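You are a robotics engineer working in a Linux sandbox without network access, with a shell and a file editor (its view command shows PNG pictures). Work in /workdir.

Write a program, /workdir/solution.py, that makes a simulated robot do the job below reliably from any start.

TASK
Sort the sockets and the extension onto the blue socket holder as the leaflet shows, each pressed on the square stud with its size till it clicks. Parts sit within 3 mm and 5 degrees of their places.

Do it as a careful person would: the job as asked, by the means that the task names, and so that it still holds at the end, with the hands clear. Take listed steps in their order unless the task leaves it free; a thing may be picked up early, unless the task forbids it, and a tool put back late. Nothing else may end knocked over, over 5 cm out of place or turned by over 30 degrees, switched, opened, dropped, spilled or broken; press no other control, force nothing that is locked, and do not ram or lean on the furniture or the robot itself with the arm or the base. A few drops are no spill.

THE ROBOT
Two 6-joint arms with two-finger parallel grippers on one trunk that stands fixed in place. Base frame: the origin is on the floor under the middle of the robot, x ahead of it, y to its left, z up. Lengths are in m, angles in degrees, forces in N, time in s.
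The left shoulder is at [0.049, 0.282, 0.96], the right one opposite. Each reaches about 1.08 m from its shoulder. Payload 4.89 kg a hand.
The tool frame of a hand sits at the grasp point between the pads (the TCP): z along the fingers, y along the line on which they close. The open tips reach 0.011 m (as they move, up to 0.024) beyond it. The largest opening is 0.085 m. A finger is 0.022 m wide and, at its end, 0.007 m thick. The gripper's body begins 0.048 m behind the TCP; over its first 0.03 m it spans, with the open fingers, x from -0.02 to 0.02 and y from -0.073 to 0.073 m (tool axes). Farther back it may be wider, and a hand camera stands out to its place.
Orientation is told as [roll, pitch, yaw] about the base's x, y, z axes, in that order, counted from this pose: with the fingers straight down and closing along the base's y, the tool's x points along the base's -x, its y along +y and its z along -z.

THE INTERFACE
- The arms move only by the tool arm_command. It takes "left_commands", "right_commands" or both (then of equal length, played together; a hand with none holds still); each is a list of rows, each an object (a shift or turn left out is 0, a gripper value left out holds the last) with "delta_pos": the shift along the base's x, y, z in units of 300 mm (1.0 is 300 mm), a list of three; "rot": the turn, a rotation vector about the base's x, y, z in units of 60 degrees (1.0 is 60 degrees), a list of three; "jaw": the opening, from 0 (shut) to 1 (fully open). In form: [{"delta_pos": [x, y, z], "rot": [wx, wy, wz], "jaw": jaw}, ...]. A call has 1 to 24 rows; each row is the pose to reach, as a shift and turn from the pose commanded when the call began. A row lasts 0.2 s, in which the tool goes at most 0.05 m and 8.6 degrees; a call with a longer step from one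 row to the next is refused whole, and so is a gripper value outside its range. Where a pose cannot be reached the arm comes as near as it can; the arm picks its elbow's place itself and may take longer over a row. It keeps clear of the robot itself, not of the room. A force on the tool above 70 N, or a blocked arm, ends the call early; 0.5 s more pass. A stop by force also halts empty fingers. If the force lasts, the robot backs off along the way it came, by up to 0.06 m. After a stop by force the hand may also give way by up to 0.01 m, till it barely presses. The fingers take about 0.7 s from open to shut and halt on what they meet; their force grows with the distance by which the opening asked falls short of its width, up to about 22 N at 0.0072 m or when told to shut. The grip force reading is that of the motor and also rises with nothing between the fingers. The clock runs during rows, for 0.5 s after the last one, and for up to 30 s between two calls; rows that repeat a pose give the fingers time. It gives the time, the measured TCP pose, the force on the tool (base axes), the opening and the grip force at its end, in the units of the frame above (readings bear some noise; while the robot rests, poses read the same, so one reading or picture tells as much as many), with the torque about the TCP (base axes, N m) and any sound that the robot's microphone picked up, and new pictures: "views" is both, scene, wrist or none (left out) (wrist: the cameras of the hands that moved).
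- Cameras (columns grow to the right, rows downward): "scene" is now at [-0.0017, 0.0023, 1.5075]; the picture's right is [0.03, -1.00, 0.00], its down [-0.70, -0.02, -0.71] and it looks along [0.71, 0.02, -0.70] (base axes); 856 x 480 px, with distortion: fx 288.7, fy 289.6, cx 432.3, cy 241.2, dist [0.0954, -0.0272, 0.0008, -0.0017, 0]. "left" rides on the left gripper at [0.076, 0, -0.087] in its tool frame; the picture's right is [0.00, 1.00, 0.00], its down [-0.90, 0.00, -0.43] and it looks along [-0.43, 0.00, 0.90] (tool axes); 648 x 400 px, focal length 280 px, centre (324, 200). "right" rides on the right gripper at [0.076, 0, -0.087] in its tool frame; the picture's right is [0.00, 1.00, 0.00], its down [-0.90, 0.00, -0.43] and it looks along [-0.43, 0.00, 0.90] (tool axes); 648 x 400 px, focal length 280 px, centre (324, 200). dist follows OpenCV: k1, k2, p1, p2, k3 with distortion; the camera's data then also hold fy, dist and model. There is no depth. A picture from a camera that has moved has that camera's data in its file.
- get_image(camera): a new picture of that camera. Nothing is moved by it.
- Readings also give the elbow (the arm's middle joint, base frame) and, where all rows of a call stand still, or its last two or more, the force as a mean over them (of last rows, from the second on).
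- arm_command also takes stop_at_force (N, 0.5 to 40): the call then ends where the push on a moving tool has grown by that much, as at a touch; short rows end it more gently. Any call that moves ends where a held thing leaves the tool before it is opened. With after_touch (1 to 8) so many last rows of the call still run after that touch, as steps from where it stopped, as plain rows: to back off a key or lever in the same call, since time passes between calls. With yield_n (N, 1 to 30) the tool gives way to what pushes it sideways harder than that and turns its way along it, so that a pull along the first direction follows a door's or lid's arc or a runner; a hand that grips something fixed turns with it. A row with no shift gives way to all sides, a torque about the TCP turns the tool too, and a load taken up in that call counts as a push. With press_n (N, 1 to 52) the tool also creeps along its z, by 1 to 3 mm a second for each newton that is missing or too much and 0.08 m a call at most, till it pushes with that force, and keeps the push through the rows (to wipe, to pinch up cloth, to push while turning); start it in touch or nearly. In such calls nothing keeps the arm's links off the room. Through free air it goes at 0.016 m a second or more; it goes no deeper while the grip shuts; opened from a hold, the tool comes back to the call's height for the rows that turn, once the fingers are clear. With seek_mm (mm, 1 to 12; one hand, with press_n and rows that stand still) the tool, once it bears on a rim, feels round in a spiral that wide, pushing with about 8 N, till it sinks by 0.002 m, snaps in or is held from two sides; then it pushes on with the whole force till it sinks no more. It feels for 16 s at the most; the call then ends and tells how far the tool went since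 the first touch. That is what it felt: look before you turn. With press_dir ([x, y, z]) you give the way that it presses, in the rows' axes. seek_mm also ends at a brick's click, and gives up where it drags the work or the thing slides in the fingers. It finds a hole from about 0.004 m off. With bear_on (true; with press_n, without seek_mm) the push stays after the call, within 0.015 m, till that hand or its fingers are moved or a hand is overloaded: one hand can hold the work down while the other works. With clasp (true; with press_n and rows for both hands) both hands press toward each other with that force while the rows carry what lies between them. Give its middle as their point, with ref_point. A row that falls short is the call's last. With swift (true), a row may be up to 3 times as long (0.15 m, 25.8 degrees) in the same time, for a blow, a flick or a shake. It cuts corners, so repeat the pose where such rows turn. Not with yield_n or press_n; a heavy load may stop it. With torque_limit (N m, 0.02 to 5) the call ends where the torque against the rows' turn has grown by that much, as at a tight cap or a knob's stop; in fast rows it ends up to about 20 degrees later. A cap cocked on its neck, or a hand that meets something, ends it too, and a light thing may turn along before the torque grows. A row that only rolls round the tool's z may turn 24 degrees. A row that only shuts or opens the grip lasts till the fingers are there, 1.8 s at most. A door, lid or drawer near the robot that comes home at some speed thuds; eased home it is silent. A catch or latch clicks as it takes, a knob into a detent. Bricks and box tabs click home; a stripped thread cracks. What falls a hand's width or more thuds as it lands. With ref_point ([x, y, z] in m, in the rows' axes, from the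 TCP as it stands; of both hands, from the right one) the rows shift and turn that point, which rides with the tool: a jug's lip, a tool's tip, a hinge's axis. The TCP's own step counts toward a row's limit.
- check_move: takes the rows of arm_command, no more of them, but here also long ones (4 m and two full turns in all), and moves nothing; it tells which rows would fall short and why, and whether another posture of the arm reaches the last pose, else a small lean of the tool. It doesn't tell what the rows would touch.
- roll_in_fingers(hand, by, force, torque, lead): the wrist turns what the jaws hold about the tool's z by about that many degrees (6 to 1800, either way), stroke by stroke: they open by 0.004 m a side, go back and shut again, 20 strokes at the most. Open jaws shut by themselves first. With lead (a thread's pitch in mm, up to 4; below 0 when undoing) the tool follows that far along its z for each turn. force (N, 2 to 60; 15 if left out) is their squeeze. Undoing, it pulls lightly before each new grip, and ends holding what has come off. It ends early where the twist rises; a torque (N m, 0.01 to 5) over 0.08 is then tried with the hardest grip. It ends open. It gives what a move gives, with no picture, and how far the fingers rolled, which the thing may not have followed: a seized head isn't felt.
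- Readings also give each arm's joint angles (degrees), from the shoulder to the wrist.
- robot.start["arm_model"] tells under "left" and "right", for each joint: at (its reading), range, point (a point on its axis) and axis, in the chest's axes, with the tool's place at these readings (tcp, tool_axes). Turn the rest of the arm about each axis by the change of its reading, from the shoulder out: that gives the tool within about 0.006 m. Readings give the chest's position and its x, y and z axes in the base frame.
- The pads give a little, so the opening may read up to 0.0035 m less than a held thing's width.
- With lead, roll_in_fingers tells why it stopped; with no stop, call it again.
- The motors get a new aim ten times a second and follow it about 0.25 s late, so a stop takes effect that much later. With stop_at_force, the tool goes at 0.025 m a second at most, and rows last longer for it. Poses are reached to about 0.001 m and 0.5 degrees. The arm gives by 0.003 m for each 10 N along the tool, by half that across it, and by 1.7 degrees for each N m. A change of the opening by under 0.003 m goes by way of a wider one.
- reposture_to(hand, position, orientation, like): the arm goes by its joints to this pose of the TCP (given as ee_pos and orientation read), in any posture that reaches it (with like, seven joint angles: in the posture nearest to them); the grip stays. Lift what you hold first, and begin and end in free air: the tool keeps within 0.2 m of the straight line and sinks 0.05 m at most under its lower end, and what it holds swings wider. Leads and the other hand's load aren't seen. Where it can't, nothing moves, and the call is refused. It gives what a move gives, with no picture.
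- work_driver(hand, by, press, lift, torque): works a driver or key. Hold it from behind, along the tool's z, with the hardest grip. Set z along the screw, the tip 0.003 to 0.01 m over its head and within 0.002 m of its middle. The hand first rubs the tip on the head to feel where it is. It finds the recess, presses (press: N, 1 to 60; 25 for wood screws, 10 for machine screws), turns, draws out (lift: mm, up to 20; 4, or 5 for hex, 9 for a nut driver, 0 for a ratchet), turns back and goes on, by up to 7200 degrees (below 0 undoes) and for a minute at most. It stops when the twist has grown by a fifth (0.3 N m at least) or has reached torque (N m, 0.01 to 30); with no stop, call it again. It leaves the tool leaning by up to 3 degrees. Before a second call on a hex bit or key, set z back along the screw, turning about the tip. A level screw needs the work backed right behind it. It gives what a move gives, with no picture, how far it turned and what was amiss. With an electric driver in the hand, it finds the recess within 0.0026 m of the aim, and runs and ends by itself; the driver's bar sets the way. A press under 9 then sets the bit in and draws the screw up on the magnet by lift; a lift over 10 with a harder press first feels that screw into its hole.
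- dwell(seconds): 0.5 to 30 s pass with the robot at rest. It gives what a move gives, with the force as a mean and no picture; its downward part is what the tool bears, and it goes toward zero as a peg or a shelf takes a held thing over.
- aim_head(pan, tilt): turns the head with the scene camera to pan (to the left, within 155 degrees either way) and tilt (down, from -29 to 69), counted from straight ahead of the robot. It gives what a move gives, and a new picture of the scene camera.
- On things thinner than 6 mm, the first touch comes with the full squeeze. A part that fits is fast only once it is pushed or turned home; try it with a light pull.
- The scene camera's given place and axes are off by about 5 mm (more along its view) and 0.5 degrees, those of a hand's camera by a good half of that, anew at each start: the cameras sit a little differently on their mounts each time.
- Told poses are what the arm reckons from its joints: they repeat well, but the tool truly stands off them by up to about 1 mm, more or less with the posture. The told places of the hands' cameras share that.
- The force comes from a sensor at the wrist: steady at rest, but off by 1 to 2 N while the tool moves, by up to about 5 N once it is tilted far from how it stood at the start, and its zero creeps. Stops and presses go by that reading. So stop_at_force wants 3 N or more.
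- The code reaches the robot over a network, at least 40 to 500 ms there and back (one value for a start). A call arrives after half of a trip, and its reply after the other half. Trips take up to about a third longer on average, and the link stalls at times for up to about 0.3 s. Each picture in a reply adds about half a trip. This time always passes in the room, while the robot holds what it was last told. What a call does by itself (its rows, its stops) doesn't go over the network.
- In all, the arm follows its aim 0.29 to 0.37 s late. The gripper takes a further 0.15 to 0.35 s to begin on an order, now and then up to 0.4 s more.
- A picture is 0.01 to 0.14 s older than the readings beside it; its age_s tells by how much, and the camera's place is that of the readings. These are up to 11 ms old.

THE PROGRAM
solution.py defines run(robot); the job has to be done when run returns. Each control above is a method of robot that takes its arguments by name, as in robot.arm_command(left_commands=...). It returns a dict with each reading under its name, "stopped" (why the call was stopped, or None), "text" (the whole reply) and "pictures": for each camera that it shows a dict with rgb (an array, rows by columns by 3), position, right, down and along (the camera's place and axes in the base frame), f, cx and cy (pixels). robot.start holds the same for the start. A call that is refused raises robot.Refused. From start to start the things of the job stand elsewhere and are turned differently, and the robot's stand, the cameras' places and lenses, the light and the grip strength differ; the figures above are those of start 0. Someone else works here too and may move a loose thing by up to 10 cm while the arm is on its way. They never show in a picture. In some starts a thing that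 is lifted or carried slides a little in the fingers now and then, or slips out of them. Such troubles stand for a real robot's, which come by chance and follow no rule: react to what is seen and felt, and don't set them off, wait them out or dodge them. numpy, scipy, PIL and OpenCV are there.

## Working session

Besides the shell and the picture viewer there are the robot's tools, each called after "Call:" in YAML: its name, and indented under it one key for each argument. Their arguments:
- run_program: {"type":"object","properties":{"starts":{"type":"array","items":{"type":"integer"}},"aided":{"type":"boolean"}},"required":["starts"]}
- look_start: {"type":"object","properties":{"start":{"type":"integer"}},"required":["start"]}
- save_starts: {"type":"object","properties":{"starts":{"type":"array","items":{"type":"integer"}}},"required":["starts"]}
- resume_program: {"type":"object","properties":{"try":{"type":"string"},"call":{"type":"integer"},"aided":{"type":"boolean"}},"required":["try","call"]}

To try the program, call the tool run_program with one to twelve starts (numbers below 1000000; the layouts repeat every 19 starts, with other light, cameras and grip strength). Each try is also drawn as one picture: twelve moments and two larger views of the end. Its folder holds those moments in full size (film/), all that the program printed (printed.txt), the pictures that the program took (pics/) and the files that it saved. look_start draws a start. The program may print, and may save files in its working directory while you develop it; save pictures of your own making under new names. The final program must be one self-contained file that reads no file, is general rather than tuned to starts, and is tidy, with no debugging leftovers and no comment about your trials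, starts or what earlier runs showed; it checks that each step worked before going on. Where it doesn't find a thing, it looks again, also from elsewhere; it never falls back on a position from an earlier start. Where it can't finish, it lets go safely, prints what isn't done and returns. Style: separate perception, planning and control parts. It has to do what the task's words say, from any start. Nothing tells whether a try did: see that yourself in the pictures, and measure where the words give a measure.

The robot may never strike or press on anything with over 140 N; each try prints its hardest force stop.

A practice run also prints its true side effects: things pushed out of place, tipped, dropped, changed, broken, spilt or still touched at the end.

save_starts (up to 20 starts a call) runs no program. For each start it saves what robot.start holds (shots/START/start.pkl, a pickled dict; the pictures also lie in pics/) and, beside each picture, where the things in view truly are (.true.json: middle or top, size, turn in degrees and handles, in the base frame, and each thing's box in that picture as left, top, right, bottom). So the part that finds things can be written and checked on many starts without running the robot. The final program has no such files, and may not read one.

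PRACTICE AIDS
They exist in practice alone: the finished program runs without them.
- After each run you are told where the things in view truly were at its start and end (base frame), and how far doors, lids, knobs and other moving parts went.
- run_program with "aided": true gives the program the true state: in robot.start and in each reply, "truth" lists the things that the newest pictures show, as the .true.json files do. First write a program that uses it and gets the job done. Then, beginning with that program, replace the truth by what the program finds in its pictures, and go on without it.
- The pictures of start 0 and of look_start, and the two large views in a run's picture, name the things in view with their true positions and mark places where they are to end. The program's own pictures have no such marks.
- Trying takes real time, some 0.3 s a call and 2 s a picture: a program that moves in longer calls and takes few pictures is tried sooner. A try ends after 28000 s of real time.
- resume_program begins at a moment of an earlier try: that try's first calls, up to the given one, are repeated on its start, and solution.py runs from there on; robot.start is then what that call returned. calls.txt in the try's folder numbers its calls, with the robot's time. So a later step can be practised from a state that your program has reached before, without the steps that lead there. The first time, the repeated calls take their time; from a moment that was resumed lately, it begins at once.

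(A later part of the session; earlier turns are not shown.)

```bash
cd /workdir && cat src/20_view.py
```

```text
# ======================================================================================
# Perception
# ======================================================================================

class View:
    """A picture with its camera. mount is the shift and turn by which the camera truly sits otherwise."""

    def __init__(self, picture, mount=np.zeros(6), opening=None):
        self.rgb = np.asarray(picture["rgb"], np.float32)
        self.light = (self.rgb / 255) ** 2.2
        u, _, vt = np.linalg.svd(np.array([picture[k] for k in ("right", "down", "along")], float))
        self.told_axes, self.told_position = u @ vt, np.array(picture["position"], float)
        self.focal = np.array([picture["f"], picture.get("fy") or picture["f"]])
        self.centre = np.array([picture["cx"], picture["cy"]])
        self.distortion = picture.get("dist")
        self.opening = opening
        self.remount(mount)

    def remount(self, mount):
        self.position = self.told_position + mount[:3] @ self.told_axes
        self.axes = Rotation.from_rotvec(mount[3:]).as_matrix() @ self.told_axes

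    def project(self, points):
        local = (points - self.position) @ self.axes.T
        flat = local[..., :2] / np.maximum(local[..., 2:], 0.005)
        if self.distortion is not None:
            k1, k2, p1, p2, k3 = self.distortion
            flat = np.clip(flat, -1.7, 1.7)
            x, y = flat[..., 0], flat[..., 1]
            r = np.minimum(x * x + y * y, 3.0)
            gain = 1 + r * (k1 + r * (k2 + r * k3))
            flat = np.stack([x * gain + 2 * p1 * x * y + p2 * (r + 2 * x * x),
                             y * gain + 2 * p2 * x * y + p1 * (r + 2 * y * y)], -1)
        return flat * self.focal + self.centre

    def on_plane(self, pixels, z):
        """Where the rays through these pixels of a hand camera meet a level plane."""
        flat = (pixels - self.centre) / self.focal
        rays = np.concatenate([flat, np.ones_like(flat[..., :1])], -1) @ self.axes
        return self.position + rays * ((z - self.position[2]) / np.minimum(rays[..., 2:], -1e-3))

    def clear(self, hidden=(), margin=3):
        """A mask of the pixels that neither the hand nor one of the hidden point sets covers."""
        mask = np.ones(self.rgb.shape[:2], np.uint8)
        shapes = list(hidden)
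        if self.opening is not None:
            tool_axes = self.told_axes.T @ CAMERA_AXES_IN_TOOL
            shapes += [self.told_position + (block.reshape(-1, 3) - CAMERA_IN_TOOL) @ tool_axes.T
                       for block in hand_blocks(self.opening)[:-3]]
        for points in shapes:
            if ((points - self.position) @ self.axes[2]).max() > 0.02:
                outline = np.clip(self.project(points), -3000, 3000).round().astype(np.int32)
                cv2.fillConvexPoly(mask, cv2.convexHull(outline), 0)
        kernel = np.ones((2 * margin + 1,) * 2, np.uint8)
        return cv2.erode(mask, kernel, borderValue=0).astype(np.float32)


def sample(image, pixels, quality=cv2.INTER_LINEAR):
    """An image's values at these pixel places; zero beyond its border."""
    shape = pixels.shape[:-1]
    count = int(np.prod(shape))
    grid = np.full(((count // 1024 + 1) * 1024, 2), -9.0, np.float32)
    grid[:count] = pixels.reshape(-1, 2) - 0.5
    values = cv2.remap(image, grid.reshape(-1, 1024, 2), None, quality)
    return values.reshape((len(grid),) + image.shape[2:])[:count].reshape(shape + image.shape[2:])


def level_grid(xs, ys, z):
    x, y = np.meshgrid(xs, ys, indexing="ij")
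    return np.stack([x, y, np.full_like(x, z)], -1)


class Tints:
    """A view's colours, measured against the bench's so that the light's cast drops out."""

    def __init__(self, view, bench):
        self.view, self.clear = view, view.clear()
        (x0, x1), (y0, y1) = WORK_AREA
        grid = level_grid(np.arange(x0 + 0.1, x1 - 0.15, 0.005), np.arange(y0 + 0.2, y1 - 0.2, 0.005), bench)
        pixels = view.project(grid).reshape(-1, 2)
        colours = sample(view.rgb, pixels[sample(self.clear, pixels) > 0.99])
        if len(colours) < 20:
            colours = view.rgb.reshape(-1, 3)
        woodiness = colours[:, 0] - colours[:, 2] + 0.15 * colours[:, 1]
        wood = np.median(colours[woodiness >= np.percentile(woodiness, 65)], 0)
        relative = cv2.GaussianBlur(view.rgb, (0, 0), 0.7) / np.maximum(wood, 1)
        logs = np.log(relative + 0.05)
        self.brightness = relative.max(2)
        self.chroma = logs[..., [0, 2]] - logs[..., [1]]
        self.hue = heading(self.chroma)
        self.coolness = self.chroma[..., 1] - self.chroma[..., 0]
        self.vivid = np.clip((np.linalg.norm(self.chroma, axis=2) - 0.12) / 0.2, 0, 1)

    @property
    def whiteness(self):
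        """How much each pixel looks like white paper, from 0 to 1."""
        cool = np.clip(np.minimum(self.coolness - 0.04, 0.6 - self.coolness) / 0.1, 0, 1)
        return cool * np.clip((self.brightness - 0.6) / 0.4, 0, 1)

    def likeness(self, colour):
        """How much each pixel has this colour, from 0 to 1."""
        if colour not in HUES:
            return 1 - self.vivid
        return self.vivid * np.clip(2 - np.abs(wrap(self.hue - HUES[colour])) / 13, 0, 1)


def edge_directions(view, points, along, outward):
    """The directions along and across modelled edges in the picture."""
    pixels = view.project(points)
    tangents = unit(view.project(points + 1e-4 * along) - pixels + 1e-12)
    normals = tangents[:, ::-1] * (1, -1)
    inward = ((view.project(points + 1e-4 * outward) - pixels) * normals).sum(1) < 0
    return tangents, np.where(inward[:, None], -normals, normals)


def find_edges(view, points, along, outward, reach, first=False):
    """Search across modelled edges for the real ones.

    Gives the pixels found, the edges' normals in the picture and each edge's strength. Where first
    is set, the first clear edge from outside counts, elsewhere the strongest.
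    """
    pixels = view.project(points)
    tangents, normals = edge_directions(view, points, along, outward)
    steps = np.arange(-reach, reach + 0.01, 0.25)
    lines = pixels[:, None] + steps[:, None] * normals[:, None]
    light = np.mean([sample(view.light, lines + side * tangents[:, None], cv2.INTER_CUBIC) for side in (-1, 0, 1)], 0)
    slope = np.linalg.norm(gaussian_filter1d(light, 2, axis=1, order=1, mode="nearest"), axis=2)
    peaks = np.zeros(slope.shape, bool)
    peaks[:, 1:-1] = (slope[:, 1:-1] >= slope[:, :-2]) & (slope[:, 1:-1] > slope[:, 2:])
    strength = 460 * peaks * slope / (np.abs(light).max(2) + 0.002) ** 0.55
    distinct = strength > 0.35 * strength.max(1, keepdims=True)
    best = np.where(first, len(steps) - 1 - distinct[:, ::-1].argmax(1), strength.argmax(1))
    best, rows = np.clip(best, 1, len(steps) - 2), np.arange(len(points))
    before, top, after = (slope[rows, best + d] for d in (-1, 0, 1))
    offset = steps[best] + np.clip(0.125 * (before - after) / np.minimum(before - 2 * top + after, -1e-12), -0.2, 0.2)
    return pixels + offset[:, None] * normals, normals, strength[rows, best]


# ---- the holder and the leaflets ------------------------------------------------------

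def label_of(kind):
    """The middle and the size of a stud's label, in the holder's frame."""
    u, v = kind.stud
    return ((u, 0.016), (0.042, 0.012)) if v > 0 else ((u, -0.052), (0.024, 0.015))


def rectangle_edges(middle, size, z, spacing):
    """Points on a level rectangle's sides, with the outward direction at each."""
    points, outward = [], []
    for axis in (0, 1):
        count = max(3, round(size[1 - axis] / spacing))
        for sign in (-1, 1):
            for share in np.linspace(-0.38, 0.38, count):
                point, out = [*middle, z], [0.0, 0.0, 0.0]
                point[axis] += sign * size[axis] / 2
                point[1 - axis] += share * size[1 - axis]
                out[axis] = sign
                points.append(point)
                outward.append(out)
    return np.array(points), np.array(outward)


def holder_edges():
    labels = [rectangle_edges(*label_of(kind), PLATE_TOP, 0.005) for kind in LEAFLET_ORDER]
    rim = rectangle_edges((0, 0), HOLDER_SIZE, PLATE_TOP - 0.0025, 0.010)
    points, outward = (np.concatenate(rows) for rows in zip(*labels, rim))
    return points, outward, np.arange(len(points)) < len(points) - len(rim[0])


def cylinder(foot, radius, low, high, axis=UP):
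    ring = radius * spokes(np.arange(0, 360, 30))
    return np.concatenate([foot + low * axis + ring, foot + high * axis + ring])


def label_likeness(tints, clear, feet, yaw):
    """How strongly and how purely the labels' colours go with a holder on each of these feet."""
    kinds = [kind for kind in LEAFLET_ORDER if kind.colour in HUES]
    spots = np.array([(du, dv, 0) for du in (-0.4, 0, 0.4) for dv in (-0.35, 0.35)])
    points = np.array([(*middle, PLATE_TOP) + spots * (*size, 0) for middle, size in map(label_of, kinds)])
    pixels = tints.view.project(feet[:, None, None] + points @ spin(yaw).T)
    weight = sample(clear, pixels).mean(2)[..., None] ** 2 + 1e-6
    seen = sample(np.clip(tints.chroma, -0.8, 0.8), pixels).mean(2)
    known = spokes([HUES[kind.colour] for kind in kinds])[None, :, :2]
    seen, known = (c - (weight * c).sum(1, keepdims=True) / weight.sum(1, keepdims=True) for c in (seen, known))
    together, *apart = ((weight * a * b).sum((1, 2)) for a, b in ((seen, known), (seen, seen), (known, known)))
    return together / len(kinds), together / np.sqrt(apart[0] * apart[1] + 1e-9)


def find_plates(looks, heights, area):
    """The few frames at which the holder's plate best covers what is blue in all these looks."""
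    cell, half = 0.005, 38
    plates = [clear * np.clip(4 * (tints.coolness - 0.4), -1, 1) for tints, clear in looks]
    xs, ys = (np.arange(low - half * cell, high + half * cell, cell) for low, high in area)
    offsets = level_grid(*[np.arange(-half, half + 1) * cell] * 2, 0.0)
    maps = [np.mean([sample(plate, tints.view.project(level_grid(xs, ys, z + PLATE_TOP / 2)))
                     for plate, (tints, _) in zip(plates, looks)], 0) for z in heights]
    feet = level_grid(xs[half:-half], ys[half:-half], 0.0)
    best, yaws = np.zeros(feet.shape[:2]), np.zeros(feet.shape[:2])
    for yaw in np.arange(0, 180, 4.0):
        beyond = (np.abs((offsets @ spin(yaw))[..., :2]) - np.array(HOLDER_SIZE) / 2).max(-1)
        template = (np.clip(-beyond / cell, -2, 1) * (beyond < 0.02)).astype(np.float32)
        for z, above in zip(heights, maps):
            scores = cv2.matchTemplate(above, template, cv2.TM_CCORR) / np.abs(template).sum()
            better = scores > best
            best[better], yaws[better], feet[better, 2] = scores[better], yaw, z
    frames = []
    while len(frames) < 4 and best.max() > 0.15:
        place = np.unravel_index(best.argmax(), best.shape)
        frames.append(Frame(feet[place], yaws[place]))
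        best[np.linalg.norm(feet[..., :2] - feet[place][:2], axis=2) < 0.07] = 0
    return frames


def find_holder(views, heights, near=None, hidden=()):
    """Search pictures for the holder, on a bench between these heights; None if it isn't there."""
    def improved(holder, spans, turns):
        shifts = np.stack(np.meshgrid(*spans), -1).reshape(-1, 3) @ spin(holder.yaw).T
        sight = views[0].position - holder.foot
        feet = holder.foot + shifts + shifts[:, 2:] * (sight / sight[2] - UP)
        scores = np.mean([[label_likeness(*look, feet, holder.yaw + turn) for turn in turns] for look in looks], 0)
        turn, place = np.unravel_index(scores[:, 0].argmax(), scores[:, 0].shape)
        return scores[turn, :, place], Frame(feet[place], wrap(holder.yaw + turns[turn]))

    looks = [(Tints(view, np.mean(heights)), view.clear(hidden)) for view in views]
    area = WORK_AREA if near is None else [(middle - 0.14, middle + 0.14) for middle in near[:2]]
    ways = []
    for plate in find_plates(looks, np.linspace(*heights, 1 + int(np.ceil(np.ptp(heights) / 0.03))), area):
        rises = np.unique(np.clip(np.arange(-0.045, 0.046, 0.015) + plate.foot[2], *heights)) - plate.foot[2]
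        spans = (np.arange(-0.048, 0.049, 0.008), np.arange(-0.012, 0.013, 0.006), rises)
        ways += [improved(Frame(plate.foot, plate.yaw + turn), spans, (-2, 2)) for turn in (0, 180)]
    if not ways:
        return None
    _, holder = max(ways, key=lambda way: way[0].prod() * np.sign(way[0][0]))
    steps = np.arange(-0.004, 0.005, 0.002)
    for _ in range(2):
        (_, purity), holder = improved(holder, (steps, steps, 2 * steps * (np.ptp(heights) > 0)), (-1, 0, 1))
    find_holder.info=(np.round([w[0][0] for w in ways],2),round(float(purity),2))
    return holder if purity > 0.8 else None


def settle(gaps, state, start, spread, scale):
    """The state that closes most of the gaps (pixels) and stays within about spread of start."""
    def misses(shares):
        return np.r_[np.arcsinh(gaps(start + shares * spread) / scale) * scale, 0.3 * shares]

    return start + least_squares(misses, (state - start) / spread, diff_step=1e-4, xtol=1e-4, ftol=1e-5).x * spread


def fit_holder(views, guess, hidden=(), reaches=(8, 5, 3, 2), calibrate=False):
    """Fit the holder to the edges in these views, and with calibrate the camera's mount too.

    Gives the share of the holder's edges that were met, the holder and the mount.
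    """
    points, outward, on_label = holder_edges()
    spread = [0.02, 0.02, 0.02 if calibrate else 0.001, 5.0 if reaches[0] > 3 else 0.1]
    if calibrate:
        spread += [0.004] * 3 + [0.005] * 3 + [0.0002] * 3 * len(views)
    start = np.r_[guess.foot, guess.yaw, np.zeros(len(spread) - 4)]

    def placed(state):
        for view, play in zip(views, state[10:].reshape(-1, 3)):
            view.remount(state[4:10] + np.r_[play, 0, 0, 0])
        return Frame(state[:3], state[3])

    def gaps(state):
        world = placed(state).points(points)
        return np.concatenate([((view.project(world[used]) - pixels) * normals).sum(1)
                               for view, (used, pixels, normals) in zip(views, found)])

    state = start
    for reach in reaches:
        holder, found, expected = placed(state), [], 0
        world, out = holder.points(points), outward @ spin(holder.yaw).T
        studs = [cylinder(holder.points([*kind.stud, 0]), 0.008, PLATE_TOP, STUD_TOP) for kind in LEAFLET_ORDER]
        for view in views:
            shown = sample(view.clear([*hidden, *studs], margin=2), view.project(world)) > 0.99
            shown &= on_label | (((view.position - world) * out).sum(1) < -0.02)
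            shown &= np.linalg.norm(world - view.position, axis=1) < 0.4
            pixels, normals, strength = find_edges(view, world, np.cross(out, UP), out, reach, on_label)
            used = shown & (strength > 4)
            found.append((used, pixels[used], normals[used]))
            expected += shown.sum()
        state = settle(gaps, state, start, np.array(spread), max(0.2, reach / 5 - 0.2))
    agreed = (np.abs(gaps(state)) < 0.7).sum()
    fit_holder.info = (int(agreed), int(expected), round(float(np.median(np.abs(gaps(state)))),2), round(float(np.abs(np.r_[0,state[10:]]).max()*1e3),2))
    return agreed / max(expected, 40), placed(state), state[4:10]


def leaflet_face(across, up):
    """Points of a leaflet's face, by shares of its width and height, from the middle of its front edge."""
    across, up = np.broadcast_arrays(across, up)
    return np.stack([up, across, up], -1) * LEAFLET_SIZE


def find_leaflets(view, bench):
    """The leaflets that lean on the bench: pale faces with a front edge on the wood."""
    tints = Tints(view, bench)
    paleness = np.clip((tints.coolness - 0.04) / 0.14, 0, 1)
    paper = cv2.GaussianBlur(paleness * np.clip(tints.brightness / 0.35 - 1, 0, 1), (0, 0), 1.0)
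    across, up = np.linspace(-0.47, 0.47, 16), np.linspace(0.03, 0.97, 12)
    inside = np.concatenate([leaflet_face(across, 0.025), leaflet_face(across, 0.975),
                             leaflet_face(-0.485, up), leaflet_face(0.485, up)])
    outside = np.concatenate([leaflet_face(across, -0.025), leaflet_face(across, 1.025),
                              leaflet_face(-0.515, up), leaflet_face(0.515, up)])
    feet = level_grid(np.arange(0.6, 1.3, 0.005), np.arange(-1.0, 1.0, 0.005), bench).reshape(-1, 3)
    feet = feet[sample(paper, view.project(feet + leaflet_face(0.0, 0.03))) > 0.3]
    yaws = np.arange(-30, 31, 2.0)
    if not len(feet):
        return []
    scores = np.array([sum(sign * sample(paper, view.project(feet[:, None] + points @ spin(yaw).T)).mean(1)
                           for sign, points in ((1, inside), (-1, outside))) for yaw in yaws])
    leaflets = []
    while scores.max() > 0.33 and len(leaflets) < 2:
        turn, place = np.unravel_index(scores.argmax(), scores.shape)
        leaflets.append(Frame(feet[place], yaws[turn]))
        leaflets[-1].score = scores.max()
        scores[:, np.linalg.norm(feet - feet[place], axis=1) < 0.35] = 0
    return leaflets
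```

```bash
cd /workdir && cat src/30_parts.py src/35_fallen.py
```

```text
# ---- the parts ------------------------------------------------------------------------

GOOD_FIT = 0.55      # share of a part's edges that a fit has to meet


def sighting(tints, likeness, kind, feet):
    """How much a view shows this kind of part at each of these feet, and how well it sees there."""
    view = tints.view
    toward = view.position - feet
    facing = heading(toward)[:, None]
    distance = np.linalg.norm(toward, axis=1)
    slant = np.hypot(toward[:, 0], toward[:, 1]) / distance

    def ring(image, radius, heights, angles):
        points = feet[:, None, None] + radius * spokes(facing + angles)[:, None] + np.array(heights)[:, None, None] * UP
        return sample(image, view.project(points)).reshape(len(feet), -1)

    front, all_round = np.linspace(-70, 70, 7), np.arange(0, 360, 45)
    band = ring(likeness, kind.radius, (0.006, 0.010, 0.014), front).mean(1)
    if kind.colour in HUES:
        beside = np.hstack([ring(likeness, kind.radius + 0.005, (0.003,), front * 1.3),
                            ring(likeness, kind.radius, (0.024,), front[1:-1])])
        score = np.clip((band - 0.8 * beside.mean(1)) / 0.7, 0, None)
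    else:
        score = np.clip(2 * band - 1, 0, 1) * np.clip(ring(tints.brightness, kind.radius, (0.010,), front).mean(1) / 0.4, 0, 1)
    if kind.corners == 6:
        hollow = np.median(ring(tints.brightness, 0.32 * kind.flats, (kind.height,), all_round), 1)
        rim = np.maximum(*(ring(tints.brightness, kind.top_radius + d, (kind.height,), all_round) for d in (-0.002, 0.003)))
        contrast = np.log((np.percentile(rim, 20, axis=1) + 0.1) / (hollow + 0.1))
        score *= (0.25 if kind.colour in HUES else 0) + 0.75 * np.tanh(np.maximum(contrast, 0) / 0.6)
    shown = np.hstack([ring(tints.clear, kind.radius, (0.003, kind.height), front[::3])]).min(1)
    return score, shown * np.clip((0.50 - distance) / 0.2, 0, 1) * np.clip((slant - 0.12) / 0.2, 0, 1)


def part_scores(looks, kind, feet):
    """The views' joint evidence for this kind of part at each of these feet, and its weight."""
    total, weight = np.zeros(len(feet)), np.zeros(len(feet))
    for tints in looks if len(feet) else ():
        score, seen = sighting(tints, tints.likeness(kind.colour), kind, feet)
        total += score * seen
        weight += seen
    return total / (weight + 0.25), weight


def likely_feet(looks, kind, grid):
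    """The feet of the grid at which some view shows the band's colour, or for a white band a dark top."""
    total, weight = np.zeros(len(grid)), np.zeros(len(grid))
    for tints in looks:
        toward = tints.view.position - grid
        near = np.flatnonzero(np.linalg.norm(toward, axis=1) < 0.5)
        if kind.colour in HUES:
            image = cv2.blur(tints.likeness(kind.colour), (5, 3))
            pixels = tints.view.project(grid[near] + 0.8 * kind.radius * unit(toward[near] * (1, 1, 0)) + 0.01 * UP)
        else:
            dark = np.clip(2 - tints.brightness / 0.25, 0, 1)
            image = np.maximum(cv2.blur(dark, (5, 5)) - cv2.blur(dark, (61, 61)), 0)
            pixels = tints.view.project(grid[near] + kind.height * UP)
        seen = sample(tints.clear, pixels) if len(near) else 0
        total[near] += seen * sample(image, pixels) if len(near) else 0
        weight[near] += seen
    return grid[total > 0.3 * weight + 0.01]


def find_part(looks, kind, grid):
    """The best few places for this kind of part on the grid of feet: (score, foot), the best first."""
    feet = likely_feet(looks, kind, grid)
    scores, _ = part_scores(looks, kind, feet)
    places = []
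    while len(places) < 3 and len(feet) and scores.max() > 0.15:
        foot = feet[scores.argmax()]
        close = foot + level_grid(*[np.arange(-3, 4) * 0.001] * 2, 0.0).reshape(-1, 3)
        fine, _ = part_scores(looks, kind, close)
        places.append((fine.max(), close[fine.argmax()]))
        scores[np.linalg.norm(feet - foot, axis=1) < 0.02] = 0
    return sorted(places, key=lambda place: -place[0])


def part_edges(kind, facing):
    """A part's edges in its own frame, seen from this heading.

    Gives points, the directions along and out of the edge at each, and how far each can be trusted.
    """
    rows, top = [], kind.height * UP
    half_side = kind.flats / 2 * np.tan(np.pi / kind.corners)
    for angle in (np.arange(kind.corners) + (0.5 if kind.corners == 6 else 0)) * 360 / kind.corners:
        out, along = spokes(angle), spokes(angle + 90)
        rows += [(top + kind.flats / 2 * out + share * half_side * along, along, out, 1.0)
                 for share in (-0.6, -0.2, 0.2, 0.6)]
    if kind.corners == 6:
        rows += [(top + kind.top_radius * spokes(angle), spokes(angle + 90), spokes(angle), 1.0)
                 for angle in facing + np.arange(0, 360, 12)]
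    arcs = [(z, kind.radius + BAND_THICKNESS, 0.35) for z in BAND]
    arcs += [(z, radius, 0.6) for z, radius in EXTENSION_STEPS if kind.corners == 4]
    for z, radius, trust in arcs:
        rows += [(radius * spokes(angle) + z * UP, spokes(angle + 90), UP, trust)
                 for angle in facing + np.linspace(-65, 65, 9)]
    return [np.array(column) for column in zip(*rows)]


def edges_seen(view, kind, part):
    return part_edges(kind, heading(part.local(view.position)))


def match_outline(view, kind, guess, span):
    """The shift within span and the turn at which a part's edges lie best on the picture's."""
    shade = np.log(cv2.GaussianBlur(view.rgb, (0, 0), 0.7) + 20)
    shifts = level_grid(*[np.arange(-span, span + 1e-6, 0.0005)] * 2, 0.0).reshape(-1, 1, 3)
    best_score, best = -1.0, guess
    for turn in np.arange(0, 360 / kind.corners, 5.0):
        part = replace(guess, yaw=guess.yaw + turn)
        points, along, outward, _ = edges_seen(view, kind, part)
        world = part.points(points)
        _, normals = edge_directions(view, world, along @ part.axes.T, outward @ part.axes.T)
        pixels = view.project(world + shifts)
        steps = np.linalg.norm(sample(shade, pixels + normals) - sample(shade, pixels - normals), axis=2)
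        scores = np.sqrt(np.minimum(steps, 0.8)).mean(1)
        if scores.max() > best_score:
            best_score, best = scores.max(), replace(part, foot=part.foot + shifts[scores.argmax(), 0])
    return best


def fit_part(views, kind, guess, spread, reaches=(2.5, 2, 1.5)):
    """Fit a part to the edges in these views; gives it and the share of its edges that were met.

    spread tells how far its foot (three values), its heading and its lean (two) may be from the guess.
    """
    def placed(state):
        return Frame(state[:3], state[3], np.r_[state[4:], 0.0])

    def gaps(state):
        part = placed(state)
        return np.concatenate([weight * ((view.project(part.points(points)) - pixels) * normals).sum(1)
                               for view, (points, pixels, normals, weight) in zip(views, found)])

    state = start = np.r_[guess.foot, guess.yaw, guess.lean[:2]]
    for reach in reaches:
        part, found, distinct = placed(state), [], []
        for view in views:
            points, along, outward, trust = edges_seen(view, kind, part)
            pixels, normals, strength = find_edges(view, part.points(points), along @ part.axes.T,
                                                   outward @ part.axes.T, reach)
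            found.append((points, pixels, normals, trust * np.clip(strength / 5 - 0.2, 0, 1)))
            distinct += list(strength > 5.5)
        state = settle(gaps, state, start, np.array(spread), 0.2)
    weights = np.concatenate([weight for *_, weight in found])
    return placed(state), np.mean((np.abs(gaps(state)) < 0.6 * weights) & distinct)


def measure_standing(view, kind, guess, span=0.006):
    """The exact place and heading of a part that stands within span of the guess; None if it isn't there."""
    part, share = fit_part([view], kind, match_outline(view, kind, guess, span), (0.003, 0.003, 0.002, 10, 0.01, 0.01))
    measure_standing.info = share
    return part if share >= GOOD_FIT else None


def measure_held(view, kind, expected, closing):
    """Where a held part is, which may have slid down or swung about the closing line; None if unclear."""
    best_share, best = 0.0, None
    spread = (0.003, 0.003, 0.003, 10, 4, 4)
    for slide, swing in [(0, 0)] + [(s, w) for s in (0, 0.005, 0.010, 0.016) for w in (0, -8, 8, -18, 18)]:
        guess = replace(expected, lean=expected.lean + swing * closing)
        guess.foot = expected.points(kind.height * UP) - guess.axes @ (kind.height * UP) - slide * UP
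        if best is not None:
            guess = match_outline(view, kind, guess, 0.006)
        part, share = fit_part([view], kind, guess, spread)
        if best is None or share > best_share:
            best_share, best = share, part
        if best_share >= GOOD_FIT + 0.15:
            break
    measure_held.info = best_share
    return best if best_share >= GOOD_FIT - 0.1 else None


def band_shows(tints, kind, part):
    """Whether the band of a part that stands here has this kind's colour rather than another."""
    facing = heading(tints.view.position - part.foot) + np.linspace(-60, 60, 13)
    points = part.foot + kind.radius * spokes(facing)[:, None] + np.array([0.006, 0.010, 0.014])[:, None] * UP
    pixels = tints.view.project(points)
    shares = {colour: sample(tints.likeness(colour), pixels).mean() for colour in HUES}
    return max(shares.values()) < 0.3 or max(shares, key=shares.get) == kind.colour


# ---- a part that may have fallen any way ----------------------------------------------

BAND_MIDDLE = np.mean(BAND)


class Evidence:
    """What one view tells of a part of this kind, the things on the map being known already."""

    def __init__(self, view, bench, kind):
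        self.view, self.kind = view, kind
        tints = Tints(view, bench.height)
        self.clear = view.clear(bench.outlines(kind))
        self.shade = np.log(cv2.GaussianBlur(view.rgb, (0, 0), 0.8) + 20)
        self.colour = tints.likeness(kind.colour) if kind.colour in HUES else tints.whiteness
        if kind.colour == "blue":
            plate = bench.holder.points(rectangle_edges((0, 0), np.add(HOLDER_SIZE, 0.01), PLATE_TOP, 0.002)[0])
            self.colour *= np.clip((tints.coolness - 0.8) / 0.3, 0.1 + 0.9 * view.clear([plate], margin=1), 1)
        printed = [bench.holder.points(rectangle_edges(middle, np.add(size, 0.004), PLATE_TOP, 0.002)[0])
                   for middle, size in (label_of(other) for other in LEAFLET_ORDER if other.colour == kind.colour)]
        printed += [leaflet.points(leaflet_face([-0.5, 0.5], [[0], [1]])).reshape(-1, 3) for leaflet in bench.leaflets]
        self.patches = cv2.blur(self.colour * view.clear(printed, margin=1), (7, 7))

    def weight(self, middles):
        nearness = np.clip((0.50 - np.linalg.norm(middles - self.view.position, axis=-1)) / 0.3, 0, 1)
        return nearness * sample(self.clear, self.view.project(middles))

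    def scores(self, middles, axes):
        """How well the part matches with its band's middle at these places and its top these ways."""
        view, kind = self.view, self.kind
        toward = view.position - middles
        near = unit(toward - (toward * axes).sum(1, keepdims=True) * axes + 1e-9)
        frames = np.stack([near, np.cross(axes, near), axes], 1)

        def pixels(local):
            return view.project(middles[:, None] + (local - BAND_MIDDLE * UP) @ frames)

        def mean(values, at, weights=1.0):
            weights = weights * sample(self.clear, at)
            return (values * weights).sum(1) / (weights.sum(1) + 1)

        points, along, ends = round_edges(kind)
        at = pixels(points)
        normals = 1.3 * unit(pixels(points + 1e-4 * along) - at + 1e-12)[..., ::-1] * (1, -1)
        steps = np.linalg.norm(sample(self.shade, at + normals) - sample(self.shade, at - normals), axis=2)
        rise = (toward * axes).sum(1, keepdims=True) + BAND_MIDDLE - points[:, 2]
        shown = (ends == 0) | (ends * rise > 0.15 * np.linalg.norm(toward, axis=1, keepdims=True))
        outline = mean(np.tanh(steps / 0.4), at, shown)
        inside = pixels(ring(kind.radius, (0.0045, 0.010, 0.015), np.linspace(-60, 60, 5)))
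        outside = pixels(ring(kind.radius, (-0.001, 0.020), np.linspace(-50, 50, 5)))
        band = mean(sample(self.colour, inside), inside) - 0.7 * mean(sample(self.colour, outside), outside)
        return outline * (0.25 + 0.75 * np.clip(band / 0.65, 0, 1))


def ring(radius, heights, angles):
    return np.concatenate([radius * spokes(angles) + z * UP for z in heights])


@lru_cache(maxsize=None)
def round_edges(kind):
    """The edges that a part shows to a camera on its x side, however it is turned about its own axis.

    Gives points, the direction along the edge at each, and which end has to face the camera (0: neither).
    """
    front, back = np.linspace(-72, 72, 5), np.linspace(108, 252, 5)
    top = kind.top_radius if kind.corners == 6 else 0.006
    arcs = [(z, kind.radius + BAND_THICKNESS, 0.75 * front, 0) for z in BAND]
    arcs += [(0.0, kind.radius - 0.0005, front, 0), (0.0, kind.radius - 0.0005, back, -1),
             (kind.height, top, front, 0), (kind.height, top, back, 1), (0.0, 0.007, np.arange(0, 360, 60), -1)]
    if kind.corners == 6:
        arcs.append((kind.height, 0.53 * kind.flats, np.arange(0, 360, 60), 1))
    rows = [(radius * spokes(angle) + z * UP, spokes(angle + 90), end) for z, radius, angles, end in arcs for angle in angles]
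    rows += [((0.0, sign * kind.width_at(z) / 2, z), UP, 0)
             for z in np.linspace(0.005, min(kind.height - 0.003, 0.072 if kind.corners == 6 else 0.058), 7) for sign in (1, -1)]
    return [np.array(column) for column in zip(*rows)]


def joint_scores(looks, middles, axes):
    weights = [look.weight(middles) for look in looks]
    return sum(weight * look.scores(middles, axes) for weight, look in zip(weights, looks)) / (sum(weights) + 0.2)


def band_places(looks, area, bench):
    """The few places in this area at which the views agree on a patch of the band's colour."""
    xs, ys = (np.arange(low, high, 0.004) for low, high in area)
    heights = (0.012, 0.021, 0.030, 0.039, 0.050, 0.066)
    grid = np.array([level_grid(xs, ys, bench.height + z) for z in heights]).reshape(-1, 3)
    total, weight = np.zeros(len(grid)), np.zeros(len(grid))
    for look in looks:
        seen = look.weight(grid)
        total += seen * np.minimum(sample(look.patches, look.view.project(grid)), 0.6)
        weight += seen
    scores, places = total / (weight + 0.6), []
    while len(places) < 5 and scores.max() > 0.1:
        places.append(grid[scores.argmax()])
        scores[np.linalg.norm((grid - places[-1]) * (1, 1, 0.4), axis=1) < 0.02] = 0
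    return places


def match_attitude(looks, place, floor):
    """The score, band's middle and axis of the part that best matches these views near this place."""
    random, count = np.random.default_rng(0), 2400
    looks = sorted(looks, key=lambda look: -look.weight(place[None])[0])[:4]
    middles = place + random.normal(0, (0.004, 0.004, 0.005), (count, 3))
    axes = unit(random.normal(0, 1, (count, 3)) * np.repeat([(1, 1, 0.03), (1, 1, 1), (1, 1, 1), (1, 1, 40)], count // 4, 0))
    for spread in np.geomspace(0.003, 0.0004, 9):
        scores = joint_scores(looks, middles, axes)
        kind = looks[0].kind
        lowest = np.minimum(-BAND_MIDDLE * axes[:, 2] - kind.radius * np.hypot(*axes[:, :2].T),
                            (kind.height - BAND_MIDDLE) * axes[:, 2] - kind.top_radius * np.hypot(*axes[:, :2].T))
        scores -= 20 * np.maximum(floor - 0.003 - middles[:, 2] - lowest, 0)
        best = np.argsort(-scores)[:max(6, int(10000 * spread))]
        result = scores[best[0]], middles[best[0]], axes[best[0]]
        parents = random.choice(best, 360)
        flipped = np.where(random.random((360, 1)) < 40 * spread, -1, 1)
        middles = np.r_[middles[best], middles[parents] + random.normal(0, 0.6 * spread, (360, 3))]
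        axes = np.r_[axes[best], flipped * unit(axes[parents] + random.normal(0, 40 * spread, (360, 3)))]
    return result


def find_anyhow(views, bench, kind, area):
    """The places and attitudes that a part may have in this area: (score, frame), the best first."""
    looks = [Evidence(view, bench, kind) for view in views]
    matches = [match_attitude(looks, place, bench.height) for place in band_places(looks, area, bench)]
    return [(score, Frame.along(middle - BAND_MIDDLE * axis, axis))
            for score, middle, axis in sorted(matches, key=lambda match: -match[0])]
```

```bash
cd /workdir && cat src/40_plan.py src/50_arm.py
```

```text
# ======================================================================================
# Planning
# ======================================================================================

LOOK_HEIGHT, CARRY_HEIGHT = 0.135, 0.185     # of the TCP over the bench
TILTS = (0, 10, 20, 30, 38)
YAWS = np.arange(-125, 126, 5.0)
PICK_PLAY, RELEASE_PLAY = 0.012, 0.005       # by how much the fingers open wider than the part


@dataclass
class Bench:
    """What is known to stand on the bench."""
    holder: Frame = None
    leaflets: list = field(default_factory=list)
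    loose: dict = field(default_factory=dict)
    seated: list = field(default_factory=list)
    known_wood: list = field(default_factory=list)

    @property
    def height(self):
        return self.holder.foot[2]

    def seat(self, kind):
        return Frame(self.holder.points([*kind.stud, SEAT]), self.holder.yaw)

    def standing(self, without=None):
        parts = {**self.loose, **{kind: self.seat(kind) for kind in self.seated}}
        return {kind: part for kind, part in parts.items() if kind != without}

    def outlines(self, without=None):
        return [cylinder(part.foot, kind.radius, 0, kind.height, part.axes[:, 2])
                for kind, part in self.standing(without).items()]

    def off_holder(self, points):
        return (np.abs(self.holder.local(points)[..., :2]) - np.array(HOLDER_SIZE) / 2).max(-1)

    def room(self, points, without=None):
        """How far each cloud of points (the last but one axis) stays from everything."""
        above = points[..., 2] - self.height
        gaps = np.minimum(above, np.maximum(self.off_holder(points), above - PLATE_TOP))
        posts = [(part.foot, kind.radius, kind.height) for kind, part in self.standing(without).items()]
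        posts += [(self.seat(kind).foot, 0.009, STUD_TOP - SEAT) for kind in LEAFLET_ORDER if kind != without]
        low, high = points.reshape(-1, 3).min(0), points.reshape(-1, 3).max(0)
        for foot, radius, height in posts:
            if np.all(foot[:2] > low[:2] - 0.04) and np.all(foot[:2] < high[:2] + 0.04):
                beside = np.hypot(points[..., 0] - foot[0], points[..., 1] - foot[1]) - radius
                gaps = np.minimum(gaps, np.maximum(beside, points[..., 2] - foot[2] - height))
        depth, width, height = LEAFLET_SIZE
        for leaflet in self.leaflets:
            local = leaflet.local(points)
            before = (local[..., 2] * depth - local[..., 0] * height) / np.hypot(depth, height)
            outside = np.maximum(np.maximum(before, np.abs(local[..., 1]) - width / 2), local[..., 2] - height)
            gaps = np.minimum(gaps, outside - 0.010)
        return gaps.min(-1)


@lru_cache(maxsize=None)
def hand_cloud(opening):
    """Points on the edges and faces of the hand's blocks, in the tool frame."""
    clouds = []
    for block in hand_blocks(opening):
        sizes = [np.linalg.norm(np.diff(block, axis=axis), axis=-1).max() for axis in range(3)]
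        shares = [np.linspace(0, 1, 1 + int(np.ceil(size / limit))) for size, limit in zip(sizes, (0.006, 0.02, 0.008))]
        weights = [np.stack([1 - share, share], 1) for share in shares]
        filled = np.einsum("ai,bj,ck,ijkd->abcd", *weights, block)
        skin = np.ones(filled.shape[:3], bool)
        skin[1:-1, 1:-1, 1:-1] = False
        clouds.append(filled[skin])
    return np.concatenate(clouds)


def hand_points(poses, opening):
    cloud = hand_cloud(round(opening, 3))
    return np.array([pose.at + cloud @ pose.axes.T for pose in poses])


def reach_to_spare(side, pose):
    """By how much the arm is short of its full stretch in this pose."""
    sign = 1 if side == "left" else -1
    along = pose.axes[:, 2]
    wrist = pose.at - HAND_LENGTH * along - LEFT_SHOULDER * (1, sign, 1)
    azimuth = heading(wrist) + sign * np.degrees(np.arcsin(min(WRIST_OFFSET / np.hypot(*wrist[:2]), 1)))
    if abs(pose.yaw - azimuth) > 150:
        return -1.0
    joint = wrist - WRIST_LINK * unit(np.cross(along, spokes(azimuth + 90)))
    return ARM_SPAN - np.hypot(joint @ spokes(azimuth), joint[2])


@dataclass
class Grip:
    """How a hand holds a part: its foot in the tool frame, and the tool's tilt and yaw less the part's
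    heading while the part is upright."""
    kind: Kind
    width: float
    foot: np.ndarray
    tilt: float
    twist: float = 0.0

    @classmethod
    def planned(cls, kind, tip, tilt):
        width, axes = kind.width_at(tip), Pose(np.zeros(3), 0, tilt).axes
        return cls(kind, width, (0, 0, tip_reach(width) - 0.010) - (tip + 0.010) * UP @ axes, tilt)

    def pose(self, foot, yaw):
        """The tool's pose at this yaw that has the part upright on this foot."""
        pose = Pose(np.zeros(3), yaw, self.tilt)
        return pose.shifted(foot - pose.axes @ self.foot)


@dataclass
class Plan:
    """Which hand takes a part and how, and where it goes: onto its stud, or first to a spot on the bench."""
    cost: float
    side: str
    grip: Grip
    yaw: float
    spot: np.ndarray = None
    spot_yaw: float = 0.0


def pose_costs(bench, grip, foot, play, on_bench):
    """For each hand, how unwelcome each of YAWS is for holding a part on this foot; infinite if impossible."""
    poses = [grip.pose(foot, yaw) for yaw in YAWS]
    spare = {side: np.array([min(reach_to_spare(side, pose), reach_to_spare(side, pose.at_height(bench.height + CARRY_HEIGHT)))
                             for pose in poses]) for side in SIDES}
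    room, within = np.zeros(len(YAWS)), np.maximum(*spare.values()) > 0.010
    if within.any():
        points = hand_points([pose for pose, reached in zip(poses, within) if reached], grip.width + play)
        room[within] = bench.room(points, grip.kind)
        if on_bench:
            # Beyond the fingers' own ring the hand stays high, for low things that are not on the map.
            afar = np.hypot(points[..., 0] - foot[0], points[..., 1] - foot[1]) - 0.045
            room[within] = np.minimum(room[within], np.maximum(-afar, points[..., 2] - bench.height - 0.040).min(1))
    costs = np.where(room > 0.001, (np.maximum(0.006 - room, 0) / 0.0016) ** 2, np.inf) + (YAWS / 110) ** 2
    return {side: costs + np.where(spare[side] > 0.010, 3 * np.exp(-spare[side] / 0.04), np.inf) for side in SIDES}


def seating_yaw(costs, aligned):
    """Of the tool's four yaws, a quarter turn apart, that suit a square hole, the best one and its cost."""
    options = wrap(aligned + 90 * np.arange(4))
    prices = np.interp(options, YAWS, np.minimum(costs, 1e4), left=1e4, right=1e4)
    return options[prices.argmin()], prices.min()


def grips(kind):
    for tilt in TILTS:
        for rank, tip in enumerate(kind.tips):
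            yield Grip.planned(kind, tip, tilt), tilt / 8 + 1.2 * rank


def seating_costs(bench, grip):
    return pose_costs(bench, grip, bench.seat(grip.kind).foot, RELEASE_PLAY, False)


def plan_direct(bench, kind, part, sides, seatings):
    """The best way to take a part and put it on its stud in one grip; None if there is none."""
    best = Plan(100.0, None, None, 0.0)
    for index, (grip, price) in enumerate(grips(kind)):
        if price >= best.cost:
            continue
        if index not in seatings:
            seatings[index] = seating_costs(bench, grip)
        picking = pose_costs(bench, grip, part.foot, PICK_PLAY, True)
        for side in sides:
            for yaw, cost in zip(YAWS, price + picking[side]):
                if cost < best.cost:
                    aligned = yaw + bench.holder.yaw - part.yaw
                    prices = [seating_yaw(seatings[index][side], aligned + hole)[1] for hole in kind.holes]
                    cost += (np.mean(prices) + max(prices)) / 2
                    if cost < best.cost:
                        best = Plan(cost, side, grip, yaw)
    return best if best.side else None


def free_spots(bench, kind):
    """Places on bare bench near the holder, between things that were seen standing on it."""
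    grid = level_grid(*[np.arange(low, high, 0.04) for low, high in WORK_AREA], bench.height).reshape(-1, 3)
    corners = bench.holder.points(rectangle_edges((0, 0), np.add(HOLDER_SIZE, 0.1), 0, 0.2)[0])
    hull = Delaunay(np.array([*bench.known_wood, *corners])[:, :2])
    grid = grid[(hull.find_simplex(grid[:, :2]) >= 0) & (np.abs(bench.off_holder(grid) - 0.085) < 0.045)]
    room = bench.room(grid[:, None] + 0.03 * UP + 0.03 * spokes(np.arange(0, 360, 30)), kind)
    return grid[room > 0.015]


def plan_detour(bench, kind, part, sides, seatings):
    """The best way to bring a part to a spot from which it can be seated; None if there is none."""
    spots = free_spots(bench, kind)
    stretch = [max(np.linalg.norm(spot - LEFT_SHOULDER * (1, sign, 1)) for sign in (1, -1)) for spot in spots]
    onward = [(spot, plan_direct(bench, kind, Frame(spot), SIDES, seatings)) for spot in spots[np.argsort(stretch)[:6]]]
    best = Plan(100.0, None, None, 0.0)
    for grip, price in grips(kind):
        picking = pose_costs(bench, grip, part.foot, PICK_PLAY, True) if price < best.cost else {}
        for side in picking.keys() & set(sides):
            for spot, rest in onward:
                cost = picking[side].min() + 0.5 * price + (rest.cost + 3 if rest else np.inf)
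                if cost < best.cost:
                    placing = pose_costs(bench, grip, spot, PICK_PLAY, True)[side]
                    if cost + placing.min() < best.cost:
                        best = Plan(cost + placing.min(), side, grip, YAWS[picking[side].argmin()],
                                    spot, YAWS[placing.argmin()])
    return best if best.side else None


def plan_part(bench, kind, sides=SIDES):
    seatings, part = {}, bench.loose[kind]
    plans = [plan_direct(bench, kind, part, sides, seatings)]
    if plans[0] is None or plans[0].cost > 6:
        plans.append(plan_detour(bench, kind, part, sides, seatings))
    return min(filter(None, plans), key=lambda plan: plan.cost, default=None)


def within_reach(bench, side, pose):
    """This pose, drawn back toward the shoulder till the arm reaches it and the open hand has room."""
    back = unit((LEFT_SHOULDER * (1, 1 if side == "left" else -1, 1) - pose.at) * (1, 1, 0))
    for _ in range(50):
        if reach_to_spare(side, pose) > 0.02 and bench.room(hand_points([pose], FULL_OPENING))[0] > 0.012:
            break
        pose = pose.shifted(0.01 * back)
    return pose


def route(bench, side, start, goal, opening):
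    """Poses that lead from start to goal over everything on the bench and round the leaflets."""
    z = max(bench.height + CARRY_HEIGHT, min(start.at[2], goal.at[2]))
    ends = [pose.at_height(max(z, pose.at[2])) for pose in (start, goal)]
    for back in (0, 0.05, 0.10, 0.16, 0.24):
        path = [ends[0], *(end.shifted((-back, 0, 0)) for end in ends if back), ends[1]]
        poses = [a.toward(b, share) for a, b in zip(path, path[1:]) for share in np.linspace(0, 1, 12)]
        room, spare = bench.room(hand_points(poses, opening)), [reach_to_spare(side, pose) for pose in poses]
        if room.min() > min(0.02, room[0], room[-1]) - 0.003 and min(spare) > min(0.01, spare[0], spare[-1]) - 0.002:
            break
    return [*path, goal]


# ======================================================================================
# Control
# ======================================================================================

class Trouble(Exception):
    """A step didn't work out."""


class Dropped(Trouble):
    """A part left the fingers."""


class Arm:
    """One arm: keeps the commanded pose and turns paths into rows."""
    ROW_STEP, ROW_TURN, MOST_ROWS = 0.040, 8.0, 24

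    def __init__(self, robot, side):
        self.robot, self.side = robot, side
        self.reply = robot.start
        self.opening = FULL_OPENING
        self.mount = np.zeros(6)
        self.holder = None       # where this arm last saw the holder
        self.pose = Pose(np.zeros(3))
        self.pose = self.measured_pose()

    def reading(self, name):
        return np.array(self.reply[f"{self.side}_{name}"], float)

    @property
    def width(self):
        return float(self.reading("gripper_width"))

    @property
    def axes(self):
        turn = Rotation.from_euler("xyz", self.reading("orientation"), degrees=True)
        return turn.as_matrix() @ FINGERS_DOWN

    @property
    def heard(self):
        return str(self.reply.get("heard") or "")

    def measured_pose(self):
        axes = self.axes
        yaw = self.pose.yaw + wrap(heading(axes[:, 1]) - 90 - self.pose.yaw)
        return Pose(self.reading("ee_pos"), yaw, np.degrees(np.arctan2(axes[:, 2] @ spokes(yaw), -axes[2, 2])))

    def point(self, in_tool):
        """Where a point that rides with the tool is now."""
        return self.reading("ee_pos") + self.axes @ in_tool

    def look(self):
        self.reply = {**self.reply, **self.robot.get_image(camera=self.side)}
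        return View(self.reply["pictures"][self.side], self.mount, self.width)

    def send(self, poses, **options):
        """Play these poses as one call; tell whether it ran to its end."""
        rows = [{"delta_pos": ((p.at - self.pose.at) / 0.3).tolist(),
                 "rot": (Rotation.from_matrix(p.axes @ self.pose.axes.T).as_rotvec(degrees=True) / 60).tolist(),
                 "jaw": float(self.opening / FULL_OPENING)} for p in poses]
        self.reply = self.robot.arm_command(**{f"{self.side}_commands": rows}, **options)
        self.pose = poses[-1]
        return not self.reply["stopped"]

    def rows_along(self, path, step):
        """Poses for the rows along a path, eased at both ends of each leg."""
        poses, last = [], self.pose
        for goal in path:
            turn = np.hypot(goal.yaw - last.yaw, goal.tilt - last.tilt)
            span = max(np.linalg.norm(goal.at - last.at) / step, turn / self.ROW_TURN)
            if span > 1e-3:
                speeds = np.array([0.5] + [1.0] * int(np.ceil(span - 1)) + [0.5])
                poses += [last.toward(goal, share) for share in np.cumsum(speeds) / speeds.sum()]
            last = goal
        return poses + [last]

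    def move(self, *path, step=ROW_STEP):
        """Follow a path through free air."""
        poses = self.rows_along(path, step)
        while poses:
            count = min(len(poses), self.MOST_ROWS)
            while abs(poses[count - 1].yaw - self.pose.yaw) > 160:
                count -= 1
            if not self.send(poses[:count]):
                self.pose = self.measured_pose()
                raise Trouble(f"the {self.side} arm was {self.reply['stopped']}")
            poses = poses[count:]
        real = self.measured_pose()
        miss = np.linalg.norm(real.at - self.pose.at)
        if miss > 0.002 or np.hypot(real.yaw - self.pose.yaw, real.tilt - self.pose.tilt) > 1.2:
            self.pose = real
        if miss > 0.02:
            raise Trouble(f"the {self.side} arm fell short")

    def set_opening(self, opening):
        self.opening = opening
        self.send([self.pose] * 2)

    def lower(self, z, force, step=0.005):
        """Go straight down to this height or till the push has grown by force; tell whether it touched."""
        while self.pose.at[2] > z + 1e-4:
            count = int(min(np.ceil((self.pose.at[2] - z) / step), self.MOST_ROWS))
            goal = self.pose.at_height(max(z, self.pose.at[2] - count * step))
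            if not self.send([self.pose.toward(goal, (i + 1) / count) for i in range(count)], stop_at_force=force):
                self.pose = goal.at_height(self.reading("ee_pos")[2])
                return True
        return False

    def seek(self):
        """Feel round for the hole while bearing down lightly."""
        self.send([self.pose] * 3, press_n=10, seek_mm=3.5, press_dir=[0.0, 0.0, -1.0])
        self.pose = self.measured_pose()

    def settle(self, goal, in_tool):
        """Put a point that rides with the tool exactly where it is in the pose goal.

        The joints have some play, so the tool comes in the same way each time and is corrected by its readings.
        """
        target, aim = goal.at + goal.axes @ in_tool, goal
        for _ in range(2):
            lead = replace(aim.shifted((0.0, 0.0015, 0.006)), yaw=aim.yaw - 1)
            self.move(lead, aim, step=0.01)
            miss = target - self.point(in_tool)
            if np.hypot(*miss[:2]) < 0.0003:
                break
            aim = self.pose.shifted(miss)
```

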